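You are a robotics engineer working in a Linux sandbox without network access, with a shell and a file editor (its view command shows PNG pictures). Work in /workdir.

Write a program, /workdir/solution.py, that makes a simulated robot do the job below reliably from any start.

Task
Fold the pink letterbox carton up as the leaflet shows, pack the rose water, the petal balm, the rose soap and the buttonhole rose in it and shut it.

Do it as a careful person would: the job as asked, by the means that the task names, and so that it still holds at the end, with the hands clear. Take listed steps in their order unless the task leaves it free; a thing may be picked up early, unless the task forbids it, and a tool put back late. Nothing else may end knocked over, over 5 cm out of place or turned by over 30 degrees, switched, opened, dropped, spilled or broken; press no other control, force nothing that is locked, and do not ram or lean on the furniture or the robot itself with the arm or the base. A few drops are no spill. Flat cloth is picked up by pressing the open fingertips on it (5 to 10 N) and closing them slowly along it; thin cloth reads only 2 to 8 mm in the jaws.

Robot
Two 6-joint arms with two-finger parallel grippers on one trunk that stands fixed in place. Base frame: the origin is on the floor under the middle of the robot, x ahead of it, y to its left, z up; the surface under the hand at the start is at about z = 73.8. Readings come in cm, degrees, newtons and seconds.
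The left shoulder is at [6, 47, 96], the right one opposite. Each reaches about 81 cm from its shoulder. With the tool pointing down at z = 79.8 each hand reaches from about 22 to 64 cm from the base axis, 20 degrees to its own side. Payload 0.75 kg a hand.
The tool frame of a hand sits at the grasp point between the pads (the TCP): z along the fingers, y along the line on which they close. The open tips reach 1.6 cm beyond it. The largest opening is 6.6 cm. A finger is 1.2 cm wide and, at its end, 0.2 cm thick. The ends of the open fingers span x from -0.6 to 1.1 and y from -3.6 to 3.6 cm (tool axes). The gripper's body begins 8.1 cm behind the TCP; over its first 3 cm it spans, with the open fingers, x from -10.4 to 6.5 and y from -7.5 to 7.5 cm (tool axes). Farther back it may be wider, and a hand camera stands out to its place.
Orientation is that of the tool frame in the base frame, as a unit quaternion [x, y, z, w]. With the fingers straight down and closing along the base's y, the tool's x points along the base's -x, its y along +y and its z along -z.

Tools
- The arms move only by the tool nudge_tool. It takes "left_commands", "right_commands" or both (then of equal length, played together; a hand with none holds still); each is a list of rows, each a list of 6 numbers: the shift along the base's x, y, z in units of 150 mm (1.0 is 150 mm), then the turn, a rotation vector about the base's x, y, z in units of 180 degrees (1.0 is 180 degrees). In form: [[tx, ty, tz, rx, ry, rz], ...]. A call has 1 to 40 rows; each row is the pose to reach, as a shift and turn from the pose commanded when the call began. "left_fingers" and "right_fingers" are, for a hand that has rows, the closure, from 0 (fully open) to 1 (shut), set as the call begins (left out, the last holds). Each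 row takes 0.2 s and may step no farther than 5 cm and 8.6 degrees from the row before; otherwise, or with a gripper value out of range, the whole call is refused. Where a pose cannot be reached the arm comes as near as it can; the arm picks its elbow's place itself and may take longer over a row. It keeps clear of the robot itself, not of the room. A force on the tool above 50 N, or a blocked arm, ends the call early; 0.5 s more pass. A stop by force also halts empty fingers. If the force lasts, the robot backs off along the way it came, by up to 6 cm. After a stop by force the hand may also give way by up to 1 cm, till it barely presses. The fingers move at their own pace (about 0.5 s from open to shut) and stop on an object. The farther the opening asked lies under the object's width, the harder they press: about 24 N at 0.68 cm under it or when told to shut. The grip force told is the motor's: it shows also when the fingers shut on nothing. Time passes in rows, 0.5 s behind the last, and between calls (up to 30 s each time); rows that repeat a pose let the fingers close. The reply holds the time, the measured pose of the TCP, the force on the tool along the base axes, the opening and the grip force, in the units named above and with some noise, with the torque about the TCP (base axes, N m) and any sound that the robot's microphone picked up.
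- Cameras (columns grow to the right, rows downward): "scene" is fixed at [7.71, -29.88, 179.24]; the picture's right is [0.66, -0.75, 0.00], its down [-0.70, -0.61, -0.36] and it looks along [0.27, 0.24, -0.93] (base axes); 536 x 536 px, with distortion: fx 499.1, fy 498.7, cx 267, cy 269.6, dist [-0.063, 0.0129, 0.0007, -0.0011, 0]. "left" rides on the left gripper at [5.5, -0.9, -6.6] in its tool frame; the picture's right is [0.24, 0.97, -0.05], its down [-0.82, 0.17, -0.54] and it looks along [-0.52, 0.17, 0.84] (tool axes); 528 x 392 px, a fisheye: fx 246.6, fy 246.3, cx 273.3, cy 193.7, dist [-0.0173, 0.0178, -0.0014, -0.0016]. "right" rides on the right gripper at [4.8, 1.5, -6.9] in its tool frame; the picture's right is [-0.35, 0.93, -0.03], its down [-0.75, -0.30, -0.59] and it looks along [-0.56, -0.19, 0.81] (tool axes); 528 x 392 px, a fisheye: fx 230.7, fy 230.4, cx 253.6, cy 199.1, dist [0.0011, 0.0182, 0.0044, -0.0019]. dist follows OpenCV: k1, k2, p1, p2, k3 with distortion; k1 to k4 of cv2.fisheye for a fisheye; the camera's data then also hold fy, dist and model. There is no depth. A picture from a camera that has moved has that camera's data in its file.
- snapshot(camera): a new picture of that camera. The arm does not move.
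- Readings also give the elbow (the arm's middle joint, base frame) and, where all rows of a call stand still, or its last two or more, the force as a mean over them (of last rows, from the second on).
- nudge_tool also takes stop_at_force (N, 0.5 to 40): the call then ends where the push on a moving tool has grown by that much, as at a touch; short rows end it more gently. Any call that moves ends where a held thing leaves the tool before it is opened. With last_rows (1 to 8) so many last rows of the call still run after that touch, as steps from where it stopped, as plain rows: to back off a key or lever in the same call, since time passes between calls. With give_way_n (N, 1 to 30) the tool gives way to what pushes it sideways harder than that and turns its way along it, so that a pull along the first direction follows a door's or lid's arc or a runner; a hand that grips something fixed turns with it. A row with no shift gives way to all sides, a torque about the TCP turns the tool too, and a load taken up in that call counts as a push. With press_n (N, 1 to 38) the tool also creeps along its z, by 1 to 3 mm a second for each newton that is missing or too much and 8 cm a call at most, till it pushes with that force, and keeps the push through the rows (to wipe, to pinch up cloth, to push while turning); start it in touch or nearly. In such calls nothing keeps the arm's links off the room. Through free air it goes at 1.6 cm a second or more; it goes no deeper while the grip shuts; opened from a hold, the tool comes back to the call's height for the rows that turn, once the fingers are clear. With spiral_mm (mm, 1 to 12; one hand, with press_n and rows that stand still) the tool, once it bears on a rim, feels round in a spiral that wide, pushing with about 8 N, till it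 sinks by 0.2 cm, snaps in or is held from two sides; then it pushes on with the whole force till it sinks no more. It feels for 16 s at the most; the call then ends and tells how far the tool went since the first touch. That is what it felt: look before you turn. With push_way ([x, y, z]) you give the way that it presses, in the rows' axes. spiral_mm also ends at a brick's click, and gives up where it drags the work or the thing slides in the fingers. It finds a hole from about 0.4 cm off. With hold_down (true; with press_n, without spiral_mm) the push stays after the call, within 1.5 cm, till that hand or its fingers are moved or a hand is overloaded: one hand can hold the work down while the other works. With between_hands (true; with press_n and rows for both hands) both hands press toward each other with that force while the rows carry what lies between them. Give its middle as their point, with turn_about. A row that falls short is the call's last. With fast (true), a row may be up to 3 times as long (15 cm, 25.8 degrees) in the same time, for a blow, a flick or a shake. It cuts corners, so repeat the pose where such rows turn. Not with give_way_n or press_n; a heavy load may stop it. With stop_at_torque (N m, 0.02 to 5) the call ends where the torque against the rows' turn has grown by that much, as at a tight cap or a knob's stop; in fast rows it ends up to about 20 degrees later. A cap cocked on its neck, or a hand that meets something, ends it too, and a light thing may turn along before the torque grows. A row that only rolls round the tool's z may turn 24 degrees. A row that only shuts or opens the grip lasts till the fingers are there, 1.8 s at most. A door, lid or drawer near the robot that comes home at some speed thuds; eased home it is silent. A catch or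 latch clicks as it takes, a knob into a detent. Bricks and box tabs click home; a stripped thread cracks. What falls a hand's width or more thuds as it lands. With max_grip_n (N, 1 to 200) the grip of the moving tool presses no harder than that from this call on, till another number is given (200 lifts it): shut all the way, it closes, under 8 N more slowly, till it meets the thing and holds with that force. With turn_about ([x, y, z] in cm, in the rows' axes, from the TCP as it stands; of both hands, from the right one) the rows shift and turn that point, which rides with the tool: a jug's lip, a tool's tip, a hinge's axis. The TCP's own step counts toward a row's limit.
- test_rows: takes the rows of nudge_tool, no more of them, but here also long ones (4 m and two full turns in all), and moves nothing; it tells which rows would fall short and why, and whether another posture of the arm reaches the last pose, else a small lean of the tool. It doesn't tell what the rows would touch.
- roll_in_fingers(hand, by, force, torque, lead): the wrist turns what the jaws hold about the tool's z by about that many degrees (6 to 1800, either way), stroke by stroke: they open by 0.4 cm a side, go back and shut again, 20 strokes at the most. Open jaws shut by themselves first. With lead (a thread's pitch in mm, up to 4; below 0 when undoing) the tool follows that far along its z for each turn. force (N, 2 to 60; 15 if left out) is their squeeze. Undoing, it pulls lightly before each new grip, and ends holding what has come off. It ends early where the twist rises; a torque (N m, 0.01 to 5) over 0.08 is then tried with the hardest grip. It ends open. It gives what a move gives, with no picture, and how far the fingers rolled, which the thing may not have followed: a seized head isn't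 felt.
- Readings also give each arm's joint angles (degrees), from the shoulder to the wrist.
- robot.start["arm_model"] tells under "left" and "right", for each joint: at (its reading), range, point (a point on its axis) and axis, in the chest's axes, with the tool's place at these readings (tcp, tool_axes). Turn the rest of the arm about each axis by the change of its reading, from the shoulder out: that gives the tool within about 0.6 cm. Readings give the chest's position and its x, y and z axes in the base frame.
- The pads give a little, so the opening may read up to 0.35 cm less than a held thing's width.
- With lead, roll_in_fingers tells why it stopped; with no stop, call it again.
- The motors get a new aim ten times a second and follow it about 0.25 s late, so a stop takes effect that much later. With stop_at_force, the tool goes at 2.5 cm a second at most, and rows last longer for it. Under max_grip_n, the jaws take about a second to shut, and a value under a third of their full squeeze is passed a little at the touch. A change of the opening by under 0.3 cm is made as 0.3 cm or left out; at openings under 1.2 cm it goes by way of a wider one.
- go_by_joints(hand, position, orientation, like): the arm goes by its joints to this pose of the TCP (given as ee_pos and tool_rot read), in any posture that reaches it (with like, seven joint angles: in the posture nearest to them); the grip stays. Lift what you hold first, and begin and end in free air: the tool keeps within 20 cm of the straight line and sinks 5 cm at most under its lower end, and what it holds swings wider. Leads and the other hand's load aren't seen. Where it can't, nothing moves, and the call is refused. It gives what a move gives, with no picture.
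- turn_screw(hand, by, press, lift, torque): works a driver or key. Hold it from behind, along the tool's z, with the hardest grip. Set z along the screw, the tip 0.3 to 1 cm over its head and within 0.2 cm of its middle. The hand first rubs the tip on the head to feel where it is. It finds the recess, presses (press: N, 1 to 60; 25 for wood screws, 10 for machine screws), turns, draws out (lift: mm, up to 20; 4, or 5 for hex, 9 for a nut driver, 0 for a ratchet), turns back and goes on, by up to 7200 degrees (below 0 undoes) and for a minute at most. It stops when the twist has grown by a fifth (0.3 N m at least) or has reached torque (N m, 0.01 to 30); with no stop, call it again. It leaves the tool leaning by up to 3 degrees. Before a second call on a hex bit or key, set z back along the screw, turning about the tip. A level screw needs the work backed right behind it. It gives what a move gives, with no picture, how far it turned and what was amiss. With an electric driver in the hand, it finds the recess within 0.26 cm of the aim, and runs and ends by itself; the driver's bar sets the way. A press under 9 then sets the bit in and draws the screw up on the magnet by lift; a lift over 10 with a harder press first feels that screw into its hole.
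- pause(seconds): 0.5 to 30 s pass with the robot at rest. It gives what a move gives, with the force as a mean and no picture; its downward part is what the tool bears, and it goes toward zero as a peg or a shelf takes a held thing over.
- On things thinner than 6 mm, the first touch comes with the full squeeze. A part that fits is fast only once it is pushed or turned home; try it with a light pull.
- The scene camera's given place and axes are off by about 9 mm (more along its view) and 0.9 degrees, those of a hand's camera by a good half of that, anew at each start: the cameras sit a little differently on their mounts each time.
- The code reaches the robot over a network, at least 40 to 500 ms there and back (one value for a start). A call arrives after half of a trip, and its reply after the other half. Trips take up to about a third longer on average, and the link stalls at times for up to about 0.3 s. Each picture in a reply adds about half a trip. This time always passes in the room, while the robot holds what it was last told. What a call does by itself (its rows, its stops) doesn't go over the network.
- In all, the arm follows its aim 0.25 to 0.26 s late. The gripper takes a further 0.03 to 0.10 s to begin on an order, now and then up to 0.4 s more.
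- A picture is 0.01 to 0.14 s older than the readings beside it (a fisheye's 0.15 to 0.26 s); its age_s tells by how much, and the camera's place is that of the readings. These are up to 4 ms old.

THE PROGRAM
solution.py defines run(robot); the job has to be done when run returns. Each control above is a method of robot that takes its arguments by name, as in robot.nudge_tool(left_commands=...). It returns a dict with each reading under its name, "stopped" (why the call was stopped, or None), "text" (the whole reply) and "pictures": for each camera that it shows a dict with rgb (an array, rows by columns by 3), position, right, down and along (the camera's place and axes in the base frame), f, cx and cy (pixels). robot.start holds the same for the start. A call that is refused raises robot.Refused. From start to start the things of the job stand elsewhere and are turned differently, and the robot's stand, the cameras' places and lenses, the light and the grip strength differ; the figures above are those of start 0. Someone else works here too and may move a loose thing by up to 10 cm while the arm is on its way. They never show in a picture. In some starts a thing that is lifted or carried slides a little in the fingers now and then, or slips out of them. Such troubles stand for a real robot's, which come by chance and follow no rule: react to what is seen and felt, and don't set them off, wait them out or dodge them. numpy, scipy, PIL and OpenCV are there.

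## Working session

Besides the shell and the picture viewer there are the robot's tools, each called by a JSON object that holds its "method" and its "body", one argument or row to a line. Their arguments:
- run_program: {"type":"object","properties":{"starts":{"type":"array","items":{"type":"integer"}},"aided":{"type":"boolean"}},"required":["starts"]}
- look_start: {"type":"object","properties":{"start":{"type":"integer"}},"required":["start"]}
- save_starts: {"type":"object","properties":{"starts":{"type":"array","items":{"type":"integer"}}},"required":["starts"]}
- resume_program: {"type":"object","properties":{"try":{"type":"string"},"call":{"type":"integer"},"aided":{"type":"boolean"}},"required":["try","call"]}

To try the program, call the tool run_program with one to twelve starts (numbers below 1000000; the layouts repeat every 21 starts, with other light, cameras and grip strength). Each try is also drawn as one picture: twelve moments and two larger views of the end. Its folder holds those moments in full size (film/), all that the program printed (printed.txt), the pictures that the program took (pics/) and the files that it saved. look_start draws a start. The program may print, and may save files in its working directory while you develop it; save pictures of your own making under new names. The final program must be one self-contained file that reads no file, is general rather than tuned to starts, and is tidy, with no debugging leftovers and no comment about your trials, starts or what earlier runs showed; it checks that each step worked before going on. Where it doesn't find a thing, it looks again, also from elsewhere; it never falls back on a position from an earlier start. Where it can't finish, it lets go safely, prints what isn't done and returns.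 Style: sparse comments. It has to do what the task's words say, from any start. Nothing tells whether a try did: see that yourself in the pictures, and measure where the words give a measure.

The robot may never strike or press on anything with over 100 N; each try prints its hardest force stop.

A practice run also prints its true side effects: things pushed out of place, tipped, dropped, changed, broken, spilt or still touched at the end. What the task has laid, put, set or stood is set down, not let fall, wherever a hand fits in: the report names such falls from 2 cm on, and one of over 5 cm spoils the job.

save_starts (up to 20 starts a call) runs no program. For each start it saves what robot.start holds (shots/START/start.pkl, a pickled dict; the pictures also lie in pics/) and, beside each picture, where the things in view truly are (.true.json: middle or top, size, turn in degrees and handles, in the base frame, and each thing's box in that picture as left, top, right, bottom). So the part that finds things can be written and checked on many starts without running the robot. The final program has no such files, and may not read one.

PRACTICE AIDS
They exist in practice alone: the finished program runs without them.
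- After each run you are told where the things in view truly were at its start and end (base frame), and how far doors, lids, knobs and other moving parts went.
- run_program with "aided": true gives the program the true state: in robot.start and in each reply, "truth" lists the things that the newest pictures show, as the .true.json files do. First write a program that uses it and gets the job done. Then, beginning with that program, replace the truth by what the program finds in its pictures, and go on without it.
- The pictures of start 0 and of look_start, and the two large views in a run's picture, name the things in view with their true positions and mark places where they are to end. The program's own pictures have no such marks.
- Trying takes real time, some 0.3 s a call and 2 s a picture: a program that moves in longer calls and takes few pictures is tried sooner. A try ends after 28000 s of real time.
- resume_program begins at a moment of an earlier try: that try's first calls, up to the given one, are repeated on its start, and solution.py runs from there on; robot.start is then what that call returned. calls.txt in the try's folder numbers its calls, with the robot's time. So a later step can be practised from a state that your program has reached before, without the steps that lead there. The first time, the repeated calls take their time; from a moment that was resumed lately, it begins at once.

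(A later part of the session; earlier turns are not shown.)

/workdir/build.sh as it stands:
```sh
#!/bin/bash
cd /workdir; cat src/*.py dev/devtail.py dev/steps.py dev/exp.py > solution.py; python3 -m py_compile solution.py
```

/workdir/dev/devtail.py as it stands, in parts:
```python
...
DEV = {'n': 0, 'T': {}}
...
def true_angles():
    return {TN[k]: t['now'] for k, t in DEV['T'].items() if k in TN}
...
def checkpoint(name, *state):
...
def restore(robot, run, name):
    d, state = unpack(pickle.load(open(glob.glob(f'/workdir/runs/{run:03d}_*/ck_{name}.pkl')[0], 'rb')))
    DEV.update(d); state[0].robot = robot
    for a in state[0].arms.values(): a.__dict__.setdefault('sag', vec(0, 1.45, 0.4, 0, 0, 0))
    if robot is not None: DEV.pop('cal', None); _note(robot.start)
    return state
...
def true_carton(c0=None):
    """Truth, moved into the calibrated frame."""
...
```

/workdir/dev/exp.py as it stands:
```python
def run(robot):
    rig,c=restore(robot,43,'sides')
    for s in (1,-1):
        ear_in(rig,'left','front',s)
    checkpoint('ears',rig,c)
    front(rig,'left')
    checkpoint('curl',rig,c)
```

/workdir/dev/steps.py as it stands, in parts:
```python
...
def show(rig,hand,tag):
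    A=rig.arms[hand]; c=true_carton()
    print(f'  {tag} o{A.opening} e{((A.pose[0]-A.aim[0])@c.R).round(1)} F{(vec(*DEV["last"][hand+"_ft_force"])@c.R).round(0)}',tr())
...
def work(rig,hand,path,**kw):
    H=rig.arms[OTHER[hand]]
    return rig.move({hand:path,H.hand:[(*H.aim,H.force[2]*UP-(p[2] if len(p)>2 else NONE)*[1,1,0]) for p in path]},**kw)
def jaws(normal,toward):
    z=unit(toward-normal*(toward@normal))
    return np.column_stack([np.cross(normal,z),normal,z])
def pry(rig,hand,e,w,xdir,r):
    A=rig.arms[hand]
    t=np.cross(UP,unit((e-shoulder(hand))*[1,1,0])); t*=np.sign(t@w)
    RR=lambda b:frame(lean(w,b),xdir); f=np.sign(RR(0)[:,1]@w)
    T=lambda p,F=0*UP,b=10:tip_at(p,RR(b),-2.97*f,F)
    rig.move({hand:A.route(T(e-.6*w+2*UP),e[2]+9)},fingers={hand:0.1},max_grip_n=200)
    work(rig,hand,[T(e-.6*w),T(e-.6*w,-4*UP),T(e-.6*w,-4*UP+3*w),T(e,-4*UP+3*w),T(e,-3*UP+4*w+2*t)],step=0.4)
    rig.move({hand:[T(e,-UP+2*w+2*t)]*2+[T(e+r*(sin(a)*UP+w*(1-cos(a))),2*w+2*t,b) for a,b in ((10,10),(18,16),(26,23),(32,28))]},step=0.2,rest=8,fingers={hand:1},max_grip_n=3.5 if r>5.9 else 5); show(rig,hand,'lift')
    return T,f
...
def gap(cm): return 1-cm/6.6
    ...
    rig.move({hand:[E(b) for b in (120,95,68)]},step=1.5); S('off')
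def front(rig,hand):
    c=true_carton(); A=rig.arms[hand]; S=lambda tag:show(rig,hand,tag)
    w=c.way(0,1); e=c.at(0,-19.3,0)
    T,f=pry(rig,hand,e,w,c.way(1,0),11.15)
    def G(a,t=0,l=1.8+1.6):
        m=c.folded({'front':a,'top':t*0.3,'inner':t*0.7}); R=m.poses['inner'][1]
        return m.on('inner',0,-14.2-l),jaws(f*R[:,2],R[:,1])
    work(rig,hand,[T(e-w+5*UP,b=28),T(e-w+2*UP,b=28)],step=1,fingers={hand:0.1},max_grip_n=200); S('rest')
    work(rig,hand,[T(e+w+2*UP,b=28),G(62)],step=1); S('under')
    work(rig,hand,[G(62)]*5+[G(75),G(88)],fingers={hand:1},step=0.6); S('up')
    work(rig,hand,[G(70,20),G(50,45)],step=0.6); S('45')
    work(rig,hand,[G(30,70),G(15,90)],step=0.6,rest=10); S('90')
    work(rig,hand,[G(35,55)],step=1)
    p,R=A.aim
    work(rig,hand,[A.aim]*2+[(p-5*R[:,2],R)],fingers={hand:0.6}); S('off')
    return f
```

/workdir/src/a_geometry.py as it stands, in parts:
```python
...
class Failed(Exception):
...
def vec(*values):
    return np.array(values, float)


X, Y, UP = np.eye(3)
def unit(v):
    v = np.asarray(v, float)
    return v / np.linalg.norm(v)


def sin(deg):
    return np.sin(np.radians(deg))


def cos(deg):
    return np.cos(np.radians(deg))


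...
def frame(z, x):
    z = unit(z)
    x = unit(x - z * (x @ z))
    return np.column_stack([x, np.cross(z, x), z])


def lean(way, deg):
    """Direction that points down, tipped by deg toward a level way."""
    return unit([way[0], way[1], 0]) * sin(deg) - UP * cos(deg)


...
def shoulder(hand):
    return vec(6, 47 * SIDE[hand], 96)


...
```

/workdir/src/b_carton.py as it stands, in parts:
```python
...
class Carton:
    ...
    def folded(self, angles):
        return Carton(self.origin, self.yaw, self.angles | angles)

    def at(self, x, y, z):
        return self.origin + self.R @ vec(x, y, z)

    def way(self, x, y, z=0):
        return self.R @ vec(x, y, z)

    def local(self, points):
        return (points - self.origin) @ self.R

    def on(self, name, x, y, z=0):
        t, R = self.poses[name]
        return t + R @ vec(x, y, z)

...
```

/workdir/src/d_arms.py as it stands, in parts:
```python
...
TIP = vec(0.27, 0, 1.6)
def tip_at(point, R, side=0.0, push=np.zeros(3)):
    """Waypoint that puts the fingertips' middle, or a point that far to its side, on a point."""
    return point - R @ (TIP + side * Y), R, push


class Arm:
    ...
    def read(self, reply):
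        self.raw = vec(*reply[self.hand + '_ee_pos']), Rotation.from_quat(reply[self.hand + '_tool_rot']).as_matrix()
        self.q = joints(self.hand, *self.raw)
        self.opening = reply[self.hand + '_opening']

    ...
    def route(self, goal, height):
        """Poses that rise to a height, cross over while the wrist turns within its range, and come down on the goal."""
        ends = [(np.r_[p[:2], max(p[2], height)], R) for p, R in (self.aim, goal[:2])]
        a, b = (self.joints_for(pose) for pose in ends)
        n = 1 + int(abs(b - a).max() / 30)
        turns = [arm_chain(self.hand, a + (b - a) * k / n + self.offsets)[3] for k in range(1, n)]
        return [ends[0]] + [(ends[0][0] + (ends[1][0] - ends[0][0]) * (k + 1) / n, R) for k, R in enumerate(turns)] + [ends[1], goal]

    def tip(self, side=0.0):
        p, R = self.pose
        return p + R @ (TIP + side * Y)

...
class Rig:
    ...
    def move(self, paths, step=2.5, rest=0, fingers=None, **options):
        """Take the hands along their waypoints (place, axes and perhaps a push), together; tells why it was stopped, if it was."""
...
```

{"method": "resume_program", "body": {
  "try": "043_start14",
  "call": 88,
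  "aided": true
}}

```text
start 14: the program ran to its end; ended at 273 s after 21 calls; force stops 0; side effects: giftbox is still touched; picture: runs/045_start14/film.png
truly, at the start (base frame, cm): pink letterbox carton middle [42.5, 0.4, 74.3], turned -178.0 degrees; rose water middle [43.6, 39.8, 75.5], turned 146.0 degrees; pink letterbox carton inside top [42.5, 0.3, 74.5], turned -178.0 degrees; petal balm middle [62.7, 25.8, 75.4], turned -16.0 degrees; rose soap middle [39.6, -45.1, 75.3], turned 66.0 degrees; buttonhole rose middle [39.2, -37.1, 76.2], turned 78.0 degrees; pink letterbox carton right front ear middle [29.3, 10.7, 74.3], turned to -0.0 degrees (shut 90.0, open 0.0); pink letterbox carton front wall middle [42.1, 11.2, 74.3], turned to -0.0 degrees (shut 90.0, open 0.0); pink letterbox carton wall top middle [42.0, 14.2, 74.3], turned to -0.0 degrees (shut 90.0, open 0.0); pink letterbox carton right side middle [29.7, 0.0, 74.3], turned to 0.0 degrees (shut 90.0, open 0.0); pink letterbox carton inner wall middle [41.9, 17.2, 74.3], turned to -0.0 degrees (shut 90.0, open 0.0); pink letterbox carton right back ear middle [30.1, -10.8, 74.3], turned to 0.0 degrees (shut 90.0, open 0.0); pink letterbox carton right lid wing middle [31.5, -21.4, 74.3], turned to 0.0 degrees (shut 90.0, open 0.0); pink letterbox carton back wall middle [42.9, -10.4, 74.3], turned to -0.0 degrees (shut 90.0, open 0.0); pink letterbox carton lid middle [43.2, -20.7, 74.3], turned to 0.0 degrees (shut 90.0, open 0.0); pink letterbox carton left front ear middle [54.9, 11.6, 74.3], turned to -0.0 degrees (shut 90.0, open 0.0)
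truly, at the end (base frame, cm): pink letterbox carton middle [42.5, 0.8, 74.3], turned -177.0 degrees; rose water middle [43.6, 39.8, 75.5], turned 146.0 degrees; pink letterbox carton inside top [42.5, 0.7, 74.5], turned -177.0 degrees; petal balm middle [62.7, 25.8, 75.4], turned -16.0 degrees; rose soap middle [39.6, -45.1, 75.3], turned 66.0 degrees; buttonhole rose middle [39.2, -37.1, 76.2], turned 78.0 degrees; pink letterbox carton back wall middle [43.0, -10.0, 74.3], turned to 0.0 degrees (shut 90.0, open 0.0); pink letterbox carton left back ear middle [54.2, -9.3, 76.8], turned to -11.1 degrees (shut 90.0, open 0.0); pink letterbox carton right back ear middle [31.5, -10.3, 76.9], turned to -22.4 degrees (shut 90.0, open 0.0); pink letterbox carton wall top middle [41.8, 14.6, 74.4], turned to -0.2 degrees (shut 90.0, open 0.0); pink letterbox carton right side middle [32.1, 0.3, 77.0], turned to 84.2 degrees (shut 90.0, open 0.0); pink letterbox carton front wall middle [42.0, 11.6, 74.3], turned to 0.2 degrees (shut 90.0, open 0.0); pink letterbox carton left side middle [53.1, 1.3, 77.0], turned to 79.1 degrees (shut 90.0, open 0.0); pink letterbox carton left front ear middle [49.9, 9.4, 77.5], turned to 82.2 degrees (shut 90.0, open 0.0); pink letterbox carton inner wall middle [41.7, 17.6, 74.4], turned to -0.1 degrees (shut 90.0, open 0.0); pink letterbox carton right front ear middle [34.5, 8.8, 77.3], turned to 80.6 degrees (shut 90.0, open 0.0)
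truly, parts that move: pink letterbox carton right front ear turns from 90 (shut) to 0 (open) degrees: -0 at the start, -20.9 to 141 on the way, 80.6 at the end; pink letterbox carton front wall turns from 90 (shut) to 0 (open) degrees: -0 at the start, -0 to 0.2 on the way, 0.2 at the end; pink letterbox carton wall top turns from 90 (shut) to 0 (open) degrees: -0 at the start, -0.2 to -0 on the way, -0.2 at the end; pink letterbox carton right side turns from 90 (shut) to 0 (open) degrees: 0 at the start, 0 to 87.7 on the way, 84.2 at the end; pink letterbox carton inner wall turns from 90 (shut) to 0 (open) degrees: -0 at the start, -0.1 to -0 on the way, -0.1 at the end; pink letterbox carton right back ear turns from 90 (shut) to 0 (open) degrees: 0 at the start, -22.5 to 0 on the way, -22.4 at the end; pink letterbox carton right lid wing turns from 90 (shut) to 0 (open) degrees: 0 at the start, 0 to 0 on the way, 0 at the end; pink letterbox carton back wall turns from 90 (shut) to 0 (open) degrees: -0 at the start, -0 to -0 on the way, 0 at the end
  25 o3.02 e[-0.  0.  0.] F[ 7. -6.  2.] [90] c42.5,0.8 y-177 fe+=26
  90 o3.02 e[-0.1 -0.2  0. ] F[ 5. -8.  3.] [91] c42.5,0.8 y-177 fe+=89
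  140 o3.02 e[-0.2 -0.2  0. ] F[ 4. -8.  3.] [92] c42.5,0.8 y-177 fe+=141 side+=84
  off o3.02 e[-0.1  0.   0. ] F[-6.  8. -4.] [93] c42.5,0.8 y-177 fe+=81
  25 o3.02 e[-0.1 -0.1 -0.3] F[-11.   8.  -4.] [95] c42.5,0.8 y-177 fe-=23
  90 o3.05 e[-0.2 -0.3 -0.1] F[ 10. -12.   2.] [96] c42.5,0.8 y-177 fe-=87 side-=82
  140 o3.02 e[-0.  -0.1 -0.3] F[ 13. -14.   2.] [97] c42.5,0.8 y-177 fe-=144
  off o3.02 e[ 0.  -0.  -0.3] F[-11.   9.  -3.] [98] c42.5,0.8 y-177 fe-=82 side-=79
CHECKPOINT ears call 98
  lift o0.0 e[0.1 0.4 0.3] F[-5.  5. -4.] [102] c42.5,0.8 y-177 
  rest o5.95 e[-0.1 -0.1  0.1] F[-2.  1.  4.] [103] c42.5,0.8 y-177 
  under o5.95 e[-0.1 -0.1  0.2] F[ 1. -1. -5.] [104] c42.5,0.8 y-177 
  up o0.0 e[-0.   0.  -0.1] F[ 7. -9.  1.] [105] c42.5,0.8 y-177 
  45 o0.0 e[-0.1 -0.  -0. ] F[ 7. -9.  1.] [106] c42.5,0.8 y-177 
  90 o0.0 e[-0.  0. -0.] F[ 7. -9.  2.] [107] c42.5,0.8 y-177 
  off o2.59 e[-0.1  0.   0.1] F[ 1.  0. -5.] [109] c42.5,0.8 y-177 
CHECKPOINT curl call 109
```

```bash
cd /workdir && python3 -c "
import sys; sys.path.insert(0,'/workdir/dev'); from lib import *
rig,c=restore(None,45,'ears'); c=true_carton()
for n,name,last,arms,T in log(45)[-11:-5]:
    s,a,p=arms['left']; o=last['left_opening']
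    print(n,c.local(p[0]+p[1]@(TIP+o/2*Y)),c.local(a[0]+a[1]@(TIP+o/2*Y)),o,vec(*last['left_ft_force'])@c.R)
rig,c=restore(None,30,'cal'); c=true_carton(c)
for n,name,last,arms,T in log(43)[2:6]:
    s,a,p=arms['left']; o=last['left_opening']
    print(n,c.local(p[0]+p[1]@(TIP+o/2*Y)),c.local(a[0]+a[1]@(TIP+o/2*Y)),o,vec(*last['left_ft_force'])@c.R)
print(DEV['T']['inner wall'])
print(DEV['T']['lid flap'])
print(DEV['T']['lid'])
print(DEV['T']['carton'])
"
```

```text
99 [ -0.1  -19.95   2.08] [ -0.  -19.9   2. ] 5.93 [-1.57  2.3   3.  ]
100 [  0.17 -19.25  -0.15] [ -0.   -19.32  -0.  ] 5.98 [  6.1  -10.38   4.1 ]
101 [  0.1  -14.56   7.61] [ -0.   -14.98   7.3 ] 0.0 [-6.92  5.02 -4.1 ]
102 [  0.1  -14.57   7.62] [ -0.   -14.98   7.3 ] 0.0 [-5.44  4.53 -3.6 ]
103 [ -0.14 -20.39   2.07] [  0.  -20.3   2. ] 5.95 [-1.63  1.2   3.8 ]
104 [  0.14 -14.55   5.89] [  0.27 -14.46   5.67] 5.95 [ 1.36 -0.68 -5.2 ]
49 [-13.21 -14.57   1.96] [-13.32 -14.5    2.  ] 5.9 [-3.35  1.25  2.8 ]
50 [-13.1  -13.96  -0.17] [-13.32 -13.94  -0.  ] 5.98 [  5.88 -11.87   7.2 ]
51 [-13.49 -11.46   4.5 ] [-13.31 -11.34   4.07] 2.16 [-1.22 -4.85  1.2 ]
52 [-13.93 -12.04   2.36] [-13.91 -11.87   2.64] 5.98 [15.5 -9.3  0.9]
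{'name': 'pink letterbox carton inner wall', 'centre': [41.9, 17.2, 74.3], 'handles': [[41.8, 19.0, 74.3]], 'moves': 'turns', 'axis': [1.0, 0.04, 0.0], 'pivot': [42.0, 14.6, 74.3], 'now': -0.0, 'shut_open': [90.0, 0.0], 'n': 46}
{'name': 'pink letterbox carton lid flap', 'centre': [43.6, -30.5, 74.3], 'handles': [[43.6, -32.0, 74.3]], 'moves': 'turns', 'axis': [-1.0, -0.04, 0.0], 'pivot': [43.5, -28.3, 74.3], 'now': 0.0, 'shut_open': [90.0, 0.0], 'n': 46}
{'name': 'pink letterbox carton lid', 'centre': [43.2, -20.7, 74.3], 'moves': 'turns', 'axis': [-1.0, -0.04, 0.0], 'pivot': [42.9, -13.0, 74.3], 'now': 0.0, 'shut_open': [90.0, 0.0], 'n': 46}
{'name': 'pink letterbox carton', 'centre': [42.5, 0.4, 74.3], 'size': [20.3, 16.3, 0.3], 'yaw': -178.0, 'tilt': 0, 'foot_top_z': [74.2, 74.5], 'n': 46}
```

```bash
cd /workdir && python3 - <<'E'
s=open('dev/steps.py').read()
s=s.replace("def pry(rig,hand,e,w,xdir,r):","def pry(rig,hand,e,w,xdir,r,P=2):")
s=s.replace("T(e,-3*UP+4*w+2*t)],step=0.4)","T(e,-3*UP+max(4,P)*w+2*t)],step=0.4)")
s=s.replace("[T(e,-UP+2*w+2*t)]*2+[T(e+r*(sin(a)*UP+w*(1-cos(a))),2*w+2*t,b)","[T(e,-UP+P*w+2*t)]*2+[T(e+r*(sin(a)*UP+w*(1-cos(a))),(P if a<20 else 2)*w+2*t,b)")
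s=s.replace("max_grip_n=3.5 if r>5.9 else 5)","max_grip_n=P+1.5)")
s=s.replace("c.way(1,0),11.15)","c.way(1,0),11.15,6)")
open('dev/steps.py','w').write(s)
open('dev/exp.py','w').write('''def run(robot):
    rig,c=restore(robot,45,'ears')
    front(rig,'left')
    checkpoint('curl',rig,c)
''')
E
./build.sh
```

```text
(no output)
```

{"method": "resume_program", "body": {
  "try": "045_start14",
  "call": 98,
  "aided": true
}}

```text
start 14: the program ran to its end; ended at 274 s after 11 calls; force stops 0; side effects: giftbox is still touched; picture: runs/046_start14/film.png
truly, at the start (base frame, cm): pink letterbox carton middle [42.5, 0.4, 74.3], turned -178.0 degrees; rose water middle [43.6, 39.8, 75.5], turned 146.0 degrees; pink letterbox carton inside top [42.5, 0.3, 74.5], turned -178.0 degrees; petal balm middle [62.7, 25.8, 75.4], turned -16.0 degrees; rose soap middle [39.6, -45.1, 75.3], turned 66.0 degrees; buttonhole rose middle [39.2, -37.1, 76.2], turned 78.0 degrees; pink letterbox carton right front ear middle [29.3, 10.7, 74.3], turned to -0.0 degrees (shut 90.0, open 0.0); pink letterbox carton front wall middle [42.1, 11.2, 74.3], turned to -0.0 degrees (shut 90.0, open 0.0); pink letterbox carton wall top middle [42.0, 14.2, 74.3], turned to -0.0 degrees (shut 90.0, open 0.0); pink letterbox carton right side middle [29.7, 0.0, 74.3], turned to 0.0 degrees (shut 90.0, open 0.0); pink letterbox carton inner wall middle [41.9, 17.2, 74.3], turned to -0.0 degrees (shut 90.0, open 0.0); pink letterbox carton right back ear middle [30.1, -10.8, 74.3], turned to 0.0 degrees (shut 90.0, open 0.0); pink letterbox carton right lid wing middle [31.5, -21.4, 74.3], turned to 0.0 degrees (shut 90.0, open 0.0); pink letterbox carton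 back wall middle [42.9, -10.4, 74.3], turned to -0.0 degrees (shut 90.0, open 0.0); pink letterbox carton lid middle [43.2, -20.7, 74.3], turned to 0.0 degrees (shut 90.0, open 0.0); pink letterbox carton left front ear middle [54.9, 11.6, 74.3], turned to -0.0 degrees (shut 90.0, open 0.0)
truly, at the end (base frame, cm): pink letterbox carton middle [42.5, 0.8, 74.3], turned -178.0 degrees; rose water middle [43.6, 39.8, 75.5], turned 146.0 degrees; pink letterbox carton inside top [42.5, 0.6, 74.5], turned -178.0 degrees; petal balm middle [62.7, 25.8, 75.4], turned -16.0 degrees; rose soap middle [39.6, -45.1, 75.3], turned 66.0 degrees; buttonhole rose middle [39.2, -37.1, 76.2], turned 78.0 degrees; pink letterbox carton back wall middle [43.0, -10.0, 74.3], turned to 0.0 degrees (shut 90.0, open 0.0); pink letterbox carton left back ear middle [54.1, -9.5, 76.8], turned to -11.1 degrees (shut 90.0, open 0.0); pink letterbox carton right back ear middle [31.4, -10.2, 76.9], turned to -22.4 degrees (shut 90.0, open 0.0); pink letterbox carton wall top middle [42.0, 14.6, 74.4], turned to -0.2 degrees (shut 90.0, open 0.0); pink letterbox carton right side middle [32.1, 0.4, 77.0], turned to 84.2 degrees (shut 90.0, open 0.0); pink letterbox carton front wall middle [42.1, 11.6, 74.4], turned to 0.3 degrees (shut 90.0, open 0.0); pink letterbox carton left side middle [53.2, 1.2, 77.0], turned to 79.1 degrees (shut 90.0, open 0.0); pink letterbox carton right front ear middle [34.7, 8.8, 77.3], turned to 80.6 degrees (shut 90.0, open 0.0); pink letterbox carton inner wall middle [41.9, 17.5, 74.4], turned to -0.1 degrees (shut 90.0, open 0.0); pink letterbox carton left front ear middle [50.0, 9.3, 77.5], turned to 82.2 degrees (shut 90.0, open 0.0)
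truly, parts that move: pink letterbox carton right front ear turns from 90 (shut) to 0 (open) degrees: -0 at the start, -20.9 to 141 on the way, 80.6 at the end; pink letterbox carton front wall turns from 90 (shut) to 0 (open) degrees: -0 at the start, -0 to 0.3 on the way, 0.3 at the end; pink letterbox carton wall top turns from 90 (shut) to 0 (open) degrees: -0 at the start, -0.2 to -0 on the way, -0.2 at the end; pink letterbox carton right side turns from 90 (shut) to 0 (open) degrees: 0 at the start, 0 to 87.7 on the way, 84.2 at the end; pink letterbox carton inner wall turns from 90 (shut) to 0 (open) degrees: -0 at the start, -0.1 to -0 on the way, -0.1 at the end; pink letterbox carton right back ear turns from 90 (shut) to 0 (open) degrees: 0 at the start, -22.5 to 0 on the way, -22.4 at the end; pink letterbox carton right lid wing turns from 90 (shut) to 0 (open) degrees: 0 at the start, 0 to 0 on the way, 0 at the end; pink letterbox carton back wall turns from 90 (shut) to 0 (open) degrees: -0 at the start, -0 to -0 on the way, 0 at the end
  lift o0.0 e[0.2 0.4 0.3] F[-7.  6. -4.] [102] c42.5,0.8 y-178 
  rest o5.98 e[-0.1  0.   0.1] F[-2.  2.  3.] [103] c42.5,0.8 y-178 
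  under o5.98 e[-0.1 -0.   0.2] F[ 1. -0. -6.] [104] c42.5,0.8 y-178 
  up o0.0 e[ 0.  -0.  -0.1] F[ 7. -9. -1.] [105] c42.5,0.8 y-178 
  45 o0.0 e[-0.  0.  0.] F[ 8. -8.  1.] [106] c42.5,0.8 y-178 
  90 o0.0 e[-0.   0.1 -0.1] F[ 8. -9.  1.] [107] c42.5,0.8 y-178 
  off o2.59 e[-0.1  0.1  0.1] F[ 0.  0. -5.] [109] c42.5,0.8 y-178 
CHECKPOINT curl call 109
```

```bash
cd /workdir && for r in 018 019; do sed -n '/^def run/,$p' runs/${r}_*/solution.py | head -30; cut -c1-170 runs/${r}_*/printed.txt | head -14; done
```

```text
def run(robot):
    rig,c=restore(robot,7,'cal'); true_carton(c)
    L,Rr='left','right'; A=rig.arms[Rr]
    hold(rig,Rr,c.at(0,5,0),25)
    for b,push,press in ((10,4,0),(18,4,20),(28,4,20)):
        pry(rig,L,'inner',(0,-19.3),(0,1),9,b,push,press,(0.3,1,2,3,4,5,6,7))
        if true_angles()['front']>2: break
    rig.call('pause',seconds=10); print(tr())
pry (0, -19.3) 10 4 0
  down in-1.02 z-0.21 F1,9 b9 0 
  touch in0.14 z-0.20 F-18,7 b10 0 
  lift0.3 in0.11 z-0.18 F-15,-5 b10 0 front=1.5
  lift1 in0.14 z-0.17 F-13,-5 b10 0 front=2.6 inner=0.9 top=1.2
  lift2 in0.11 z-0.18 F-16,-4 b10 0 front=2.6 inner=6.8 top=7.0
  lift3 in0.13 z-0.20 F-15,-2 b10 0 front=2.5 inner=14.5 top=14.8
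  lift4 in0.09 z-0.20 F-10,-0 b11 0 inner=18.6 top=35.3
  lift5 in3.45 z3.47 F-2,-5 b12 0 front=0.4 inner=3.8 top=14.8
  off in0.88 z4.46 F6,-3 b10 0 front=0.4 inner=3.8 top=14.8
pry (0, -19.3) 18 4 20
  down in-1.12 z-2.09 F-3,9 b17 0 front=0.4 inner=3.8 top=14.8
  touch in0.87 z-2.10 F-7,4 b18 0 inner=4.8 top=15.0
  press in2.04 z-4.64 F-9,17 b19 0 front=6.6 inner=10.0 top=26.1
def run(robot):
    rig,c=restore(robot,7,'cal'); true_carton(c)
    L,Rr='left','right'; A=rig.arms[L]
    hold(rig,Rr,c.at(-8,2,0),20)
    pry(rig,L,'side+',(15.45,0),(-1,0),5.3,10,4,0,(1,2,3,3.8))
    R=A.aim[1]; s=-3.3*np.sign(R[:,1]@c.way(-1,0))
    T=lambda p:tip_at(p,R,s)
    if true_angles()['side+']<5: return
    def P(a,r=4.6): return c.folded({'side+':a}).on('side+',10.15+r,0,-0.14)
    for goal,wait in ((70,0),(90,0),(90,20),(110,0),(130,0),(150,0)):
        c=true_carton(); a=true_angles()['side+']
        rig.move({L:[T(P(a,5.3)+c.way(2,0)-UP*0.7)]+[T(P(b)) for b in np.linspace(a,goal,8)]},step=1)
        if wait: rig.call('pause',seconds=wait)
        print(goal,wait,(vec(*DEV['last']['left_ft_force'])@c.R).round(0),tr(),end=' -> ')
        rig.move({L:[T(P(b)) for b in np.linspace(goal,max(goal-60,30),8)]+[T(P(max(goal-60,30))+c.way(1.5,0))]},step=1); print(tr('side+'))
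    rig.call('pause',seconds=30); print(tr())
pry (15.45, 0) 10 4 0
  down in-0.74 z-0.08 F1,10 b10 0 
  touch in0.11 z-0.07 F-15,8 b11 0 
  lift1 in0.14 z-0.03 F-11,-7 b11 0 side+=4.0
  lift2 in2.98 z2.11 F-1,-6 b12 0 
  off in0.44 z3.07 F5,-4 b10 0 
```

```bash
cd /workdir && cat > dev/exp.py <<'E'
def pry2(rig,hand,e,w,xdir,r,P,g,b0=10):
    A=rig.arms[hand]; c=true_carton()
    t=np.cross(UP,unit((e-shoulder(hand))*[1,1,0])); t*=np.sign(t@w)
    RR=lambda b:frame(lean(w,b),xdir); f=np.sign(RR(0)[:,1]@w)
    T=lambda p,F=0*UP,b=b0:tip_at(p,RR(b),-2.97*f,F)
    def S(tag):
        a=true_angles(); print(tag,c.local(A.tip(-f*A.opening/2)),A.opening,(vec(*DEV["last"][hand+"_ft_force"])@c.R).round(0),a['front'],a['top'],a['inner'])
    rig.move({hand:A.route(T(e-.6*w+2*UP),e[2]+9)},fingers={hand:0.1},max_grip_n=200)
    work(rig,hand,[T(e-.6*w),T(e-.6*w,-4*UP),T(e-.6*w,-4*UP+3*w),T(e,-4*UP+3*w),T(e,-3*UP+max(4,P)*w+2*t)],step=0.4); S('touch')
    rig.move({hand:[T(e,-UP+P*w+2*t)]*2},fingers={hand:1},max_grip_n=g); S('grip')
    for a,b in ((4,b0),(10,b0),(18,16),(26,23),(32,28)):
        rig.move({hand:[T(e+r*(sin(a)*UP+w*(1-cos(a))),P*w+2*t,b)]},step=0.2); S(a)
        if A.opening<0.1: break
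def run(robot):
    rig,c=restore(robot,45,'ears')
    for P,g in ((2,3.5),(6,7.5)):
        c=true_carton()
        pry2(rig,'left',c.at(0,-19.3,0),c.way(0,1),c.way(1,0),5.5,P,g)
        if true_angles()['top']>5: break
E
./build.sh
```

```text
(no output)
```

{"method": "resume_program", "body": {
  "try": "045_start14",
  "call": 98,
  "aided": true
}}

```text
start 14: the program ran to its end; ended at 268 s after 16 calls; force stops 0; side effects: giftbox is still touched; giftbox inner is still touched; picture: runs/047_start14/film.png
truly, at the start (base frame, cm): pink letterbox carton middle [42.5, 0.4, 74.3], turned -178.0 degrees; rose water middle [43.6, 39.8, 75.5], turned 146.0 degrees; pink letterbox carton inside top [42.5, 0.3, 74.5], turned -178.0 degrees; petal balm middle [62.7, 25.8, 75.4], turned -16.0 degrees; rose soap middle [39.6, -45.1, 75.3], turned 66.0 degrees; buttonhole rose middle [39.2, -37.1, 76.2], turned 78.0 degrees; pink letterbox carton right front ear middle [29.3, 10.7, 74.3], turned to -0.0 degrees (shut 90.0, open 0.0); pink letterbox carton front wall middle [42.1, 11.2, 74.3], turned to -0.0 degrees (shut 90.0, open 0.0); pink letterbox carton wall top middle [42.0, 14.2, 74.3], turned to -0.0 degrees (shut 90.0, open 0.0); pink letterbox carton right side middle [29.7, 0.0, 74.3], turned to 0.0 degrees (shut 90.0, open 0.0); pink letterbox carton inner wall middle [41.9, 17.2, 74.3], turned to -0.0 degrees (shut 90.0, open 0.0); pink letterbox carton right back ear middle [30.1, -10.8, 74.3], turned to 0.0 degrees (shut 90.0, open 0.0); pink letterbox carton right lid wing middle [31.5, -21.4, 74.3], turned to 0.0 degrees (shut 90.0, open 0.0); pink letterbox carton back wall middle [42.9, -10.4, 74.3], turned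 to -0.0 degrees (shut 90.0, open 0.0); pink letterbox carton lid middle [43.2, -20.7, 74.3], turned to 0.0 degrees (shut 90.0, open 0.0); pink letterbox carton left front ear middle [54.9, 11.6, 74.3], turned to -0.0 degrees (shut 90.0, open 0.0)
truly, at the end (base frame, cm): pink letterbox carton middle [42.5, 0.8, 74.3], turned -177.0 degrees; rose water middle [43.6, 39.8, 75.5], turned 146.0 degrees; pink letterbox carton inside top [42.5, 0.6, 74.5], turned -177.0 degrees; petal balm middle [62.7, 25.8, 75.4], turned -16.0 degrees; rose soap middle [39.6, -45.1, 75.3], turned 66.0 degrees; buttonhole rose middle [39.2, -37.1, 76.2], turned 78.0 degrees; pink letterbox carton inner wall middle [41.8, 16.5, 78.2], turned to 10.3 degrees (shut 90.0, open 0.0); pink letterbox carton back wall middle [43.0, -10.0, 74.3], turned to 0.0 degrees (shut 90.0, open 0.0); pink letterbox carton wall top middle [41.9, 14.3, 76.3], turned to 11.3 degrees (shut 90.0, open 0.0); pink letterbox carton front wall middle [42.0, 11.5, 75.2], turned to 19.8 degrees (shut 90.0, open 0.0); pink letterbox carton right front ear middle [34.6, 8.8, 77.3], turned to 80.6 degrees (shut 90.0, open 0.0); pink letterbox carton left front ear middle [49.9, 9.4, 77.5], turned to 82.2 degrees (shut 90.0, open 0.0); pink letterbox carton left back ear middle [54.2, -9.3, 76.8], turned to -11.1 degrees (shut 90.0, open 0.0); pink letterbox carton right back ear middle [31.5, -10.2, 76.9], turned to -22.4 degrees (shut 90.0, open 0.0); pink letterbox carton right side middle [32.1, 0.3, 77.0], turned to 84.2 degrees (shut 90.0, open 0.0); pink letterbox carton left side middle [53.1, 1.3, 77.0], turned to 79.1 degrees (shut 90.0, open 0.0)
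truly, parts that move: pink letterbox carton right front ear turns from 90 (shut) to 0 (open) degrees: -0 at the start, -0 to 80.6 on the way, 80.6 at the end; pink letterbox carton front wall turns from 90 (shut) to 0 (open) degrees: -0 at the start, -0 to 19.8 on the way, 19.8 at the end; pink letterbox carton wall top turns from 90 (shut) to 0 (open) degrees: -0 at the start, -0 to 11.3 on the way, 11.3 at the end; pink letterbox carton right side turns from 90 (shut) to 0 (open) degrees: 0 at the start, 0 to 84.2 on the way, 84.2 at the end; pink letterbox carton inner wall turns from 90 (shut) to 0 (open) degrees: -0 at the start, -0 to 10.3 on the way, 10.3 at the end; pink letterbox carton right back ear turns from 90 (shut) to 0 (open) degrees: 0 at the start, -22.4 to 0 on the way, -22.4 at the end; pink letterbox carton right lid wing turns from 90 (shut) to 0 (open) degrees: 0 at the start, 0 to 0 on the way, 0 at the end; pink letterbox carton back wall turns from 90 (shut) to 0 (open) degrees: -0 at the start, -0 to -0 on the way, 0 at the end
touch [  0.2  -19.23  -0.14] 5.98 [ 5. -9.  2.] 0.0 0.0 0.0
grip [  0.21 -19.2   -0.13] 5.66 [ 0. -6.  3.] 0.0 0.0 -0.0
4 [  0.15 -19.21   0.2 ] 5.69 [-1. -4. -6.] 1.6 0.0 -0.0
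10 [  0.16 -19.17   0.83] 5.64 [ 1. -5. -6.] 3.5 1.7 1.3
18 [  0.16 -19.08   1.56] 5.66 [-8.  0. -5.] 5.4 3.6 3.1
26 [  0.11 -18.13   2.81] 5.16 [-6.  5. -4.] -0.0 0.2 0.4
32 [  0.21 -16.69   3.82] 3.07 [-8.  5. -5.] -0.0 0.2 0.4
touch [  0.17 -19.24  -0.15] 6.05 [  3. -10.   5.] -0.0 0.2 0.4
grip [  0.15 -19.19  -0.11] 5.74 [  5. -13.   2.] 0.0 0.2 0.4
4 [  0.12 -19.17   0.31] 5.57 [-3. -9. -5.] 2.2 0.2 0.4
10 [  0.11 -19.15   0.9 ] 5.57 [  1. -10.  -5.] 3.4 2.3 1.9
18 [  0.09 -18.99   1.7 ] 5.54 [-8. -4. -4.] 4.6 5.6 5.1
26 [  0.22 -17.68   2.73] 4.8 [-7.  2. -5.] 14.1 9.1 8.1
32 [  0.27 -16.62   3.79] 3.0 [-7.  1. -4.] 19.8 11.3 10.3
```

```bash
cd /workdir && python3 - <<'E'
s=open('dev/steps.py').read()
i=s.index('def front')
s=s[:i]+'''def front(rig,hand):
    c=true_carton(); A=rig.arms[hand]; S=lambda tag:show(rig,hand,tag)
    w=c.way(0,1); e=c.at(0,-19.3,0)
    T,f=pry(rig,hand,e,w,c.way(1,0),7,8)
    def G(a,t=0,l=2.2+1.6):
        m=c.folded({'front':a,'top':t*0.5,'inner':t*0.5}); R=m.poses['inner'][1]
        return m.on('inner',0,-14.2-l),jaws(f*R[:,2],R[:,1])
    work(rig,hand,[T(e-w+3*UP,b=30),T(e-w+.7*UP,b=35)],step=1,fingers={hand:0.1},max_grip_n=200); S('rest')
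    work(rig,hand,[T(e+.8*w+.8*UP,b=35),G(15,40)],step=0.7); S('under')
    work(rig,hand,[G(15,40)]*5,fingers={hand:1},max_grip_n=20); S('pinch')
    work(rig,hand,[G(30,40),G(50,40),G(70,35),G(85,25)],step=0.6,rest=5); S('up')
    work(rig,hand,[G(55,25)],step=1)
    p,R=A.aim
    work(rig,hand,[A.aim]*2+[(p-4.5*R[:,2],R)],fingers={hand:0.6},max_grip_n=200); S('off')
def roll(rig,hand):
    c=true_carton(); A=rig.arms[hand]; S=lambda tag:show(rig,hand,tag)
    w=c.way(0,1); RR=lambda b:frame(lean(w,b),c.way(1,0)); f=np.sign(RR(0)[:,1]@w)
    def I(a,t,b=20,o=5.6,d=3.9): return tip_at(c.folded({'front':a,'top':t/2,'inner':t/2}).on('inner',0,-14.2-d,-0.2),RR(b),f*o/2)
    rig.move({hand:A.route(I(35,15),c.origin[2]+12)},fingers={hand:gap(5.6)})
    rig.move({hand:[I(60,30),I(80,50)]},step=1); S(50)
    rig.move({hand:[I(85,70),I(87,90)]},step=.7); S(90)
    rig.move({hand:[I(88,120,12)]},step=.7); S(120)
    rig.move({hand:[I(88,140,6,3.9)]},step=.5,fingers={hand:gap(3.9)}); S(140)
    rig.move({hand:[I(89,160,2,2.4)]},step=.5,fingers={hand:gap(2.4)}); S(160)
    rig.move({hand:[tip_at(c.at(0,-7.8,1.5),RR(0))]},step=.5,rest=5,fingers={hand:1}); S('shut')
    rig.move({hand:[A.aim]*3+[tip_at(c.at(0,-7.8,8),RR(0))]},fingers={hand:0.3}); S('off')
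'''
open('dev/steps.py','w').write(s)
open('dev/exp.py','w').write('''def run(robot):
    rig,c=restore(robot,45,'ears')
    front(rig,'left')
    checkpoint('curl',rig,c)
    roll(rig,'left')
    checkpoint('rolled',rig,c)
''')
E
./build.sh
```

```text
(no output)
```

{"method": "resume_program", "body": {
  "try": "045_start14",
  "call": 98,
  "aided": true
}}

```text
start 14: the program ran to its end; ended at 285 s after 17 calls; force stops 0; side effects: giftbox is still touched; picture: runs/048_start14/film.png
truly, at the start (base frame, cm): pink letterbox carton middle [42.5, 0.4, 74.3], turned -178.0 degrees; rose water middle [43.6, 39.8, 75.5], turned 146.0 degrees; pink letterbox carton inside top [42.5, 0.3, 74.5], turned -178.0 degrees; petal balm middle [62.7, 25.8, 75.4], turned -16.0 degrees; rose soap middle [39.6, -45.1, 75.3], turned 66.0 degrees; buttonhole rose middle [39.2, -37.1, 76.2], turned 78.0 degrees; pink letterbox carton right front ear middle [29.3, 10.7, 74.3], turned to -0.0 degrees (shut 90.0, open 0.0); pink letterbox carton front wall middle [42.1, 11.2, 74.3], turned to -0.0 degrees (shut 90.0, open 0.0); pink letterbox carton wall top middle [42.0, 14.2, 74.3], turned to -0.0 degrees (shut 90.0, open 0.0); pink letterbox carton right side middle [29.7, 0.0, 74.3], turned to 0.0 degrees (shut 90.0, open 0.0); pink letterbox carton inner wall middle [41.9, 17.2, 74.3], turned to -0.0 degrees (shut 90.0, open 0.0); pink letterbox carton right back ear middle [30.1, -10.8, 74.3], turned to 0.0 degrees (shut 90.0, open 0.0); pink letterbox carton right lid wing middle [31.5, -21.4, 74.3], turned to 0.0 degrees (shut 90.0, open 0.0); pink letterbox carton back wall middle [42.9, -10.4, 74.3], turned to -0.0 degrees (shut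 90.0, open 0.0); pink letterbox carton lid middle [43.2, -20.7, 74.3], turned to 0.0 degrees (shut 90.0, open 0.0); pink letterbox carton left front ear middle [54.9, 11.6, 74.3], turned to -0.0 degrees (shut 90.0, open 0.0)
truly, at the end (base frame, cm): pink letterbox carton middle [42.5, 0.8, 74.3], turned -177.0 degrees; rose water middle [43.6, 39.8, 75.5], turned 146.0 degrees; pink letterbox carton inside top [42.5, 0.6, 74.5], turned -177.0 degrees; petal balm middle [62.7, 25.8, 75.4], turned -16.0 degrees; rose soap middle [39.6, -45.1, 75.3], turned 66.0 degrees; buttonhole rose middle [39.2, -37.1, 76.2], turned 78.0 degrees; pink letterbox carton back wall middle [42.9, -10.0, 74.3], turned to 0.0 degrees (shut 90.0, open 0.0); pink letterbox carton left front ear middle [49.9, 9.3, 77.5], turned to 82.2 degrees (shut 90.0, open 0.0); pink letterbox carton front wall middle [42.0, 11.6, 74.4], turned to 0.4 degrees (shut 90.0, open 0.0); pink letterbox carton right front ear middle [34.6, 8.7, 77.3], turned to 80.6 degrees (shut 90.0, open 0.0); pink letterbox carton wall top middle [41.9, 14.6, 74.4], turned to -0.3 degrees (shut 90.0, open 0.0); pink letterbox carton left back ear middle [54.1, -9.4, 76.8], turned to -11.1 degrees (shut 90.0, open 0.0); pink letterbox carton right back ear middle [31.4, -10.3, 76.9], turned to -22.4 degrees (shut 90.0, open 0.0); pink letterbox carton right side middle [32.1, 0.3, 77.0], turned to 84.2 degrees (shut 90.0, open 0.0); pink letterbox carton left side middle [53.1, 1.2, 77.0], turned to 79.1 degrees (shut 90.0, open 0.0); pink letterbox carton inner wall middle [41.7, 17.5, 74.4], turned to -0.2 degrees (shut 90.0, open 0.0)
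truly, parts that move: pink letterbox carton right front ear turns from 90 (shut) to 0 (open) degrees: -0 at the start, -0 to 80.6 on the way, 80.6 at the end; pink letterbox carton front wall turns from 90 (shut) to 0 (open) degrees: -0 at the start, -0 to 0.4 on the way, 0.4 at the end; pink letterbox carton wall top turns from 90 (shut) to 0 (open) degrees: -0 at the start, -0.3 to -0 on the way, -0.3 at the end; pink letterbox carton right side turns from 90 (shut) to 0 (open) degrees: 0 at the start, 0 to 84.2 on the way, 84.2 at the end; pink letterbox carton inner wall turns from 90 (shut) to 0 (open) degrees: -0 at the start, -0.2 to -0 on the way, -0.2 at the end; pink letterbox carton right back ear turns from 90 (shut) to 0 (open) degrees: 0 at the start, -22.4 to 0 on the way, -22.4 at the end; pink letterbox carton right lid wing turns from 90 (shut) to 0 (open) degrees: 0 at the start, 0 to 0 on the way, 0 at the end; pink letterbox carton back wall turns from 90 (shut) to 0 (open) degrees: -0 at the start, -0 to -0 on the way, 0 at the end
  lift o0.0 e[0.2 0.4 0.3] F[-6.  4. -4.] [101] c42.5,0.8 y-177 
  rest o5.98 e[-0.2 -0.   0. ] F[-1.  1.  2.] [102] c42.5,0.8 y-177 
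  under o5.98 e[-0.1  0.1  0.3] F[ 1. -1. -6.] [103] c42.5,0.8 y-177 
  pinch o0.0 e[-0.1  0.3  0.5] F[-2.  2. -5.] [104] c42.5,0.8 y-177 
  up o0.0 e[-0.1 -0.  -0.1] F[ 10. -14.   0.] [105] c42.5,0.8 y-177 
  off o2.59 e[-0.1  0.1  0.1] F[ 1.  0. -5.] [107] c42.5,0.8 y-177 
CHECKPOINT curl call 107
  50 o5.59 e[-0.1 -0.1 -0. ] F[ 8. -7.  0.] [109] c42.5,0.8 y-177 
  90 o5.59 e[-0. -0. -0.] F[ 5. -6.  2.] [110] c42.5,0.8 y-177 
  120 o5.59 e[-0.   0.  -0.1] F[ 7. -8.  2.] [111] c42.5,0.8 y-177 
  140 o3.89 e[-0.1 -0.1 -0.1] F[ 7. -8.  1.] [112] c42.5,0.8 y-177 
  160 o2.4 e[-0.  -0.  -0.1] F[ 7. -9.  3.] [113] c42.5,0.8 y-177 
  shut o0.0 e[-0.1  0.  -0. ] F[ 6. -6.  2.] [114] c42.5,0.8 y-177 
  off o4.63 e[-0.2  0.   0. ] F[-6.  7. -3.] [115] c42.5,0.8 y-177 
CHECKPOINT rolled call 115
```

```bash
cd /workdir && python3 - <<'E'
s=open('dev/steps.py').read()
s=s.replace("def pry(rig,hand,e,w,xdir,r,P=2):","def pry(rig,hand,e,w,xdir,r,P=2,arc=((10,10),(18,16),(26,23),(32,28))):")
s=s.replace("for a,b in ((10,10),(18,16),(26,23),(32,28))]","for a,b in arc]")
s=s.replace("c.way(1,0),7,8)","c.way(1,0),9,6,((10,10),(19,10),(28,12),(38,18)))")
s=s.replace("; S('rest')\n","; S('rest')\n    if sum(true_angles()[k] for k in ('front','top','inner'))<6: raise Failed('flat')\n")
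open('dev/steps.py','w').write(s)
E
./build.sh
```

```text
(no output)
```

{"method": "resume_program", "body": {
  "try": "045_start14",
  "call": 98,
  "aided": true
}}

```text
start 14: the program crashed; ended at 259 s after 5 calls; force stops 0; side effects: giftbox is still touched; picture: runs/049_start14/film.png
truly, at the start (base frame, cm): pink letterbox carton middle [42.5, 0.4, 74.3], turned -178.0 degrees; rose water middle [43.6, 39.8, 75.5], turned 146.0 degrees; pink letterbox carton inside top [42.5, 0.3, 74.5], turned -178.0 degrees; petal balm middle [62.7, 25.8, 75.4], turned -16.0 degrees; rose soap middle [39.6, -45.1, 75.3], turned 66.0 degrees; buttonhole rose middle [39.2, -37.1, 76.2], turned 78.0 degrees; pink letterbox carton right front ear middle [29.3, 10.7, 74.3], turned to -0.0 degrees (shut 90.0, open 0.0); pink letterbox carton front wall middle [42.1, 11.2, 74.3], turned to -0.0 degrees (shut 90.0, open 0.0); pink letterbox carton wall top middle [42.0, 14.2, 74.3], turned to -0.0 degrees (shut 90.0, open 0.0); pink letterbox carton right side middle [29.7, 0.0, 74.3], turned to 0.0 degrees (shut 90.0, open 0.0); pink letterbox carton inner wall middle [41.9, 17.2, 74.3], turned to -0.0 degrees (shut 90.0, open 0.0); pink letterbox carton right back ear middle [30.1, -10.8, 74.3], turned to 0.0 degrees (shut 90.0, open 0.0); pink letterbox carton right lid wing middle [31.5, -21.4, 74.3], turned to 0.0 degrees (shut 90.0, open 0.0); pink letterbox carton back wall middle [42.9, -10.4, 74.3], turned to -0.0 degrees (shut 90.0, open 0.0); pink letterbox carton lid middle [43.2, -20.7, 74.3], turned to 0.0 degrees (shut 90.0, open 0.0); pink letterbox carton left front ear middle [54.9, 11.6, 74.3], turned to -0.0 degrees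 (shut 90.0, open 0.0)
truly, at the end (base frame, cm): pink letterbox carton middle [42.5, 0.8, 74.3], turned -178.0 degrees; rose water middle [43.6, 39.8, 75.5], turned 146.0 degrees; pink letterbox carton inside top [42.5, 0.6, 74.5], turned -178.0 degrees; petal balm middle [62.7, 25.8, 75.4], turned -16.0 degrees; rose soap middle [39.6, -45.1, 75.3], turned 66.0 degrees; buttonhole rose middle [39.2, -37.1, 76.2], turned 78.0 degrees; pink letterbox carton inner wall middle [41.8, 17.6, 74.4], turned to -0.3 degrees (shut 90.0, open 0.0); pink letterbox carton back wall middle [43.0, -10.0, 74.3], turned to 0.0 degrees (shut 90.0, open 0.0); pink letterbox carton wall top middle [42.0, 14.6, 74.4], turned to -0.5 degrees (shut 90.0, open 0.0); pink letterbox carton front wall middle [42.1, 11.6, 74.4], turned to 0.6 degrees (shut 90.0, open 0.0); pink letterbox carton left back ear middle [54.2, -9.4, 76.8], turned to -11.1 degrees (shut 90.0, open 0.0); pink letterbox carton right back ear middle [31.4, -10.2, 76.9], turned to -22.4 degrees (shut 90.0, open 0.0); pink letterbox carton right side middle [32.1, 0.4, 77.0], turned to 84.2 degrees (shut 90.0, open 0.0); pink letterbox carton left side middle [53.2, 1.3, 77.0], turned to 79.1 degrees (shut 90.0, open 0.0); pink letterbox carton left front ear middle [50.0, 9.3, 77.5], turned to 82.2 degrees (shut 90.0, open 0.0); pink letterbox carton right front ear middle [34.7, 8.8, 77.3], turned to 80.5 degrees (shut 90.0, open 0.0)
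truly, parts that move: pink letterbox carton right front ear turns from 90 (shut) to 0 (open) degrees: -0 at the start, -0 to 80.6 on the way, 80.5 at the end; pink letterbox carton front wall turns from 90 (shut) to 0 (open) degrees: -0 at the start, -0 to 0.6 on the way, 0.6 at the end; pink letterbox carton wall top turns from 90 (shut) to 0 (open) degrees: -0 at the start, -0.5 to -0 on the way, -0.5 at the end; pink letterbox carton right side turns from 90 (shut) to 0 (open) degrees: 0 at the start, 0 to 84.2 on the way, 84.2 at the end; pink letterbox carton inner wall turns from 90 (shut) to 0 (open) degrees: -0 at the start, -0.3 to -0 on the way, -0.3 at the end; pink letterbox carton right back ear turns from 90 (shut) to 0 (open) degrees: 0 at the start, -22.4 to 0 on the way, -22.4 at the end; pink letterbox carton right lid wing turns from 90 (shut) to 0 (open) degrees: 0 at the start, 0 to 0 on the way, 0 at the end; pink letterbox carton back wall turns from 90 (shut) to 0 (open) degrees: -0 at the start, -0 to -0 on the way, 0 at the end
  lift o0.0 e[0.3 0.5 0.2] F[-8.  7. -3.] [102] c42.5,0.8 y-178 
  rest o5.9 e[-0.1 -0.1  0. ] F[-0.  2.  3.] [103] c42.5,0.8 y-178 
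Traceback (most recent call last):
  File "solution.py", line 730, in run
    front(rig,'left')
    ~~~~~^^^^^^^^^^^^
  File "solution.py", line 709, in front
    if sum(true_angles()[k] for k in ('front','top','inner'))<6: raise Failed('flat')
                                                                 ^^^^^^^^^^^^^^^^^^^^
<run_path>.Failed: flat
```

```bash
cd /workdir && cat > dev/exp.py <<'E'
def pry2(rig,hand,e,w,xdir,r,P,g,b0=10,hs=(1,1.5,2,2.5,3,3.5,4,5)):
    A=rig.arms[hand]; c=true_carton()
    t=np.cross(UP,unit((e-shoulder(hand))*[1,1,0])); t*=np.sign(t@w)
    RR=lambda b:frame(lean(w,b),xdir); f=np.sign(RR(0)[:,1]@w)
    T=lambda p,F=0*UP,b=b0:tip_at(p,RR(b),-2.97*f,F)
    def S(tag):
        a=true_angles(); m=true_carton(); p=A.tip(-f*A.opening/2)
        print(tag,c.local(p),((p-m.on('inner',0,-19.3))@m.poses['inner'][1])[1:],A.opening,(vec(*DEV["last"][hand+"_ft_force"])@c.R).round(0),a['front'],a['top'],a['inner'])
        return a['front']+a['top']
    rig.move({hand:A.route(T(e-.6*w+2*UP),e[2]+9)},fingers={hand:0.1},max_grip_n=200)
    work(rig,hand,[T(e-.6*w),T(e-.6*w,-4*UP),T(e-.6*w,-4*UP+3*w),T(e,-4*UP+3*w),T(e,-3*UP+max(4,P)*w+2*t)],step=0.4); S('touch')
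    if g: rig.move({hand:[T(e,-UP+P*w+2*t)]*2},fingers={hand:1},max_grip_n=g); S('grip')
    for h in hs:
        rig.move({hand:[T(e+h*UP+w*h*h/2/r,P*w+2*t)]},step=0.2)
        if S(h)<1: break
def run(robot):
    rig,c=restore(robot,45,'ears')
    for P,g in ((6,7.5),(7,0)):
        c=true_carton()
        pry2(rig,'left',c.at(0,-19.3,0),c.way(0,1),c.way(1,0),7,P,g)
        if true_angles()['top']>5: break
E
./build.sh
```

```text
(no output)
```

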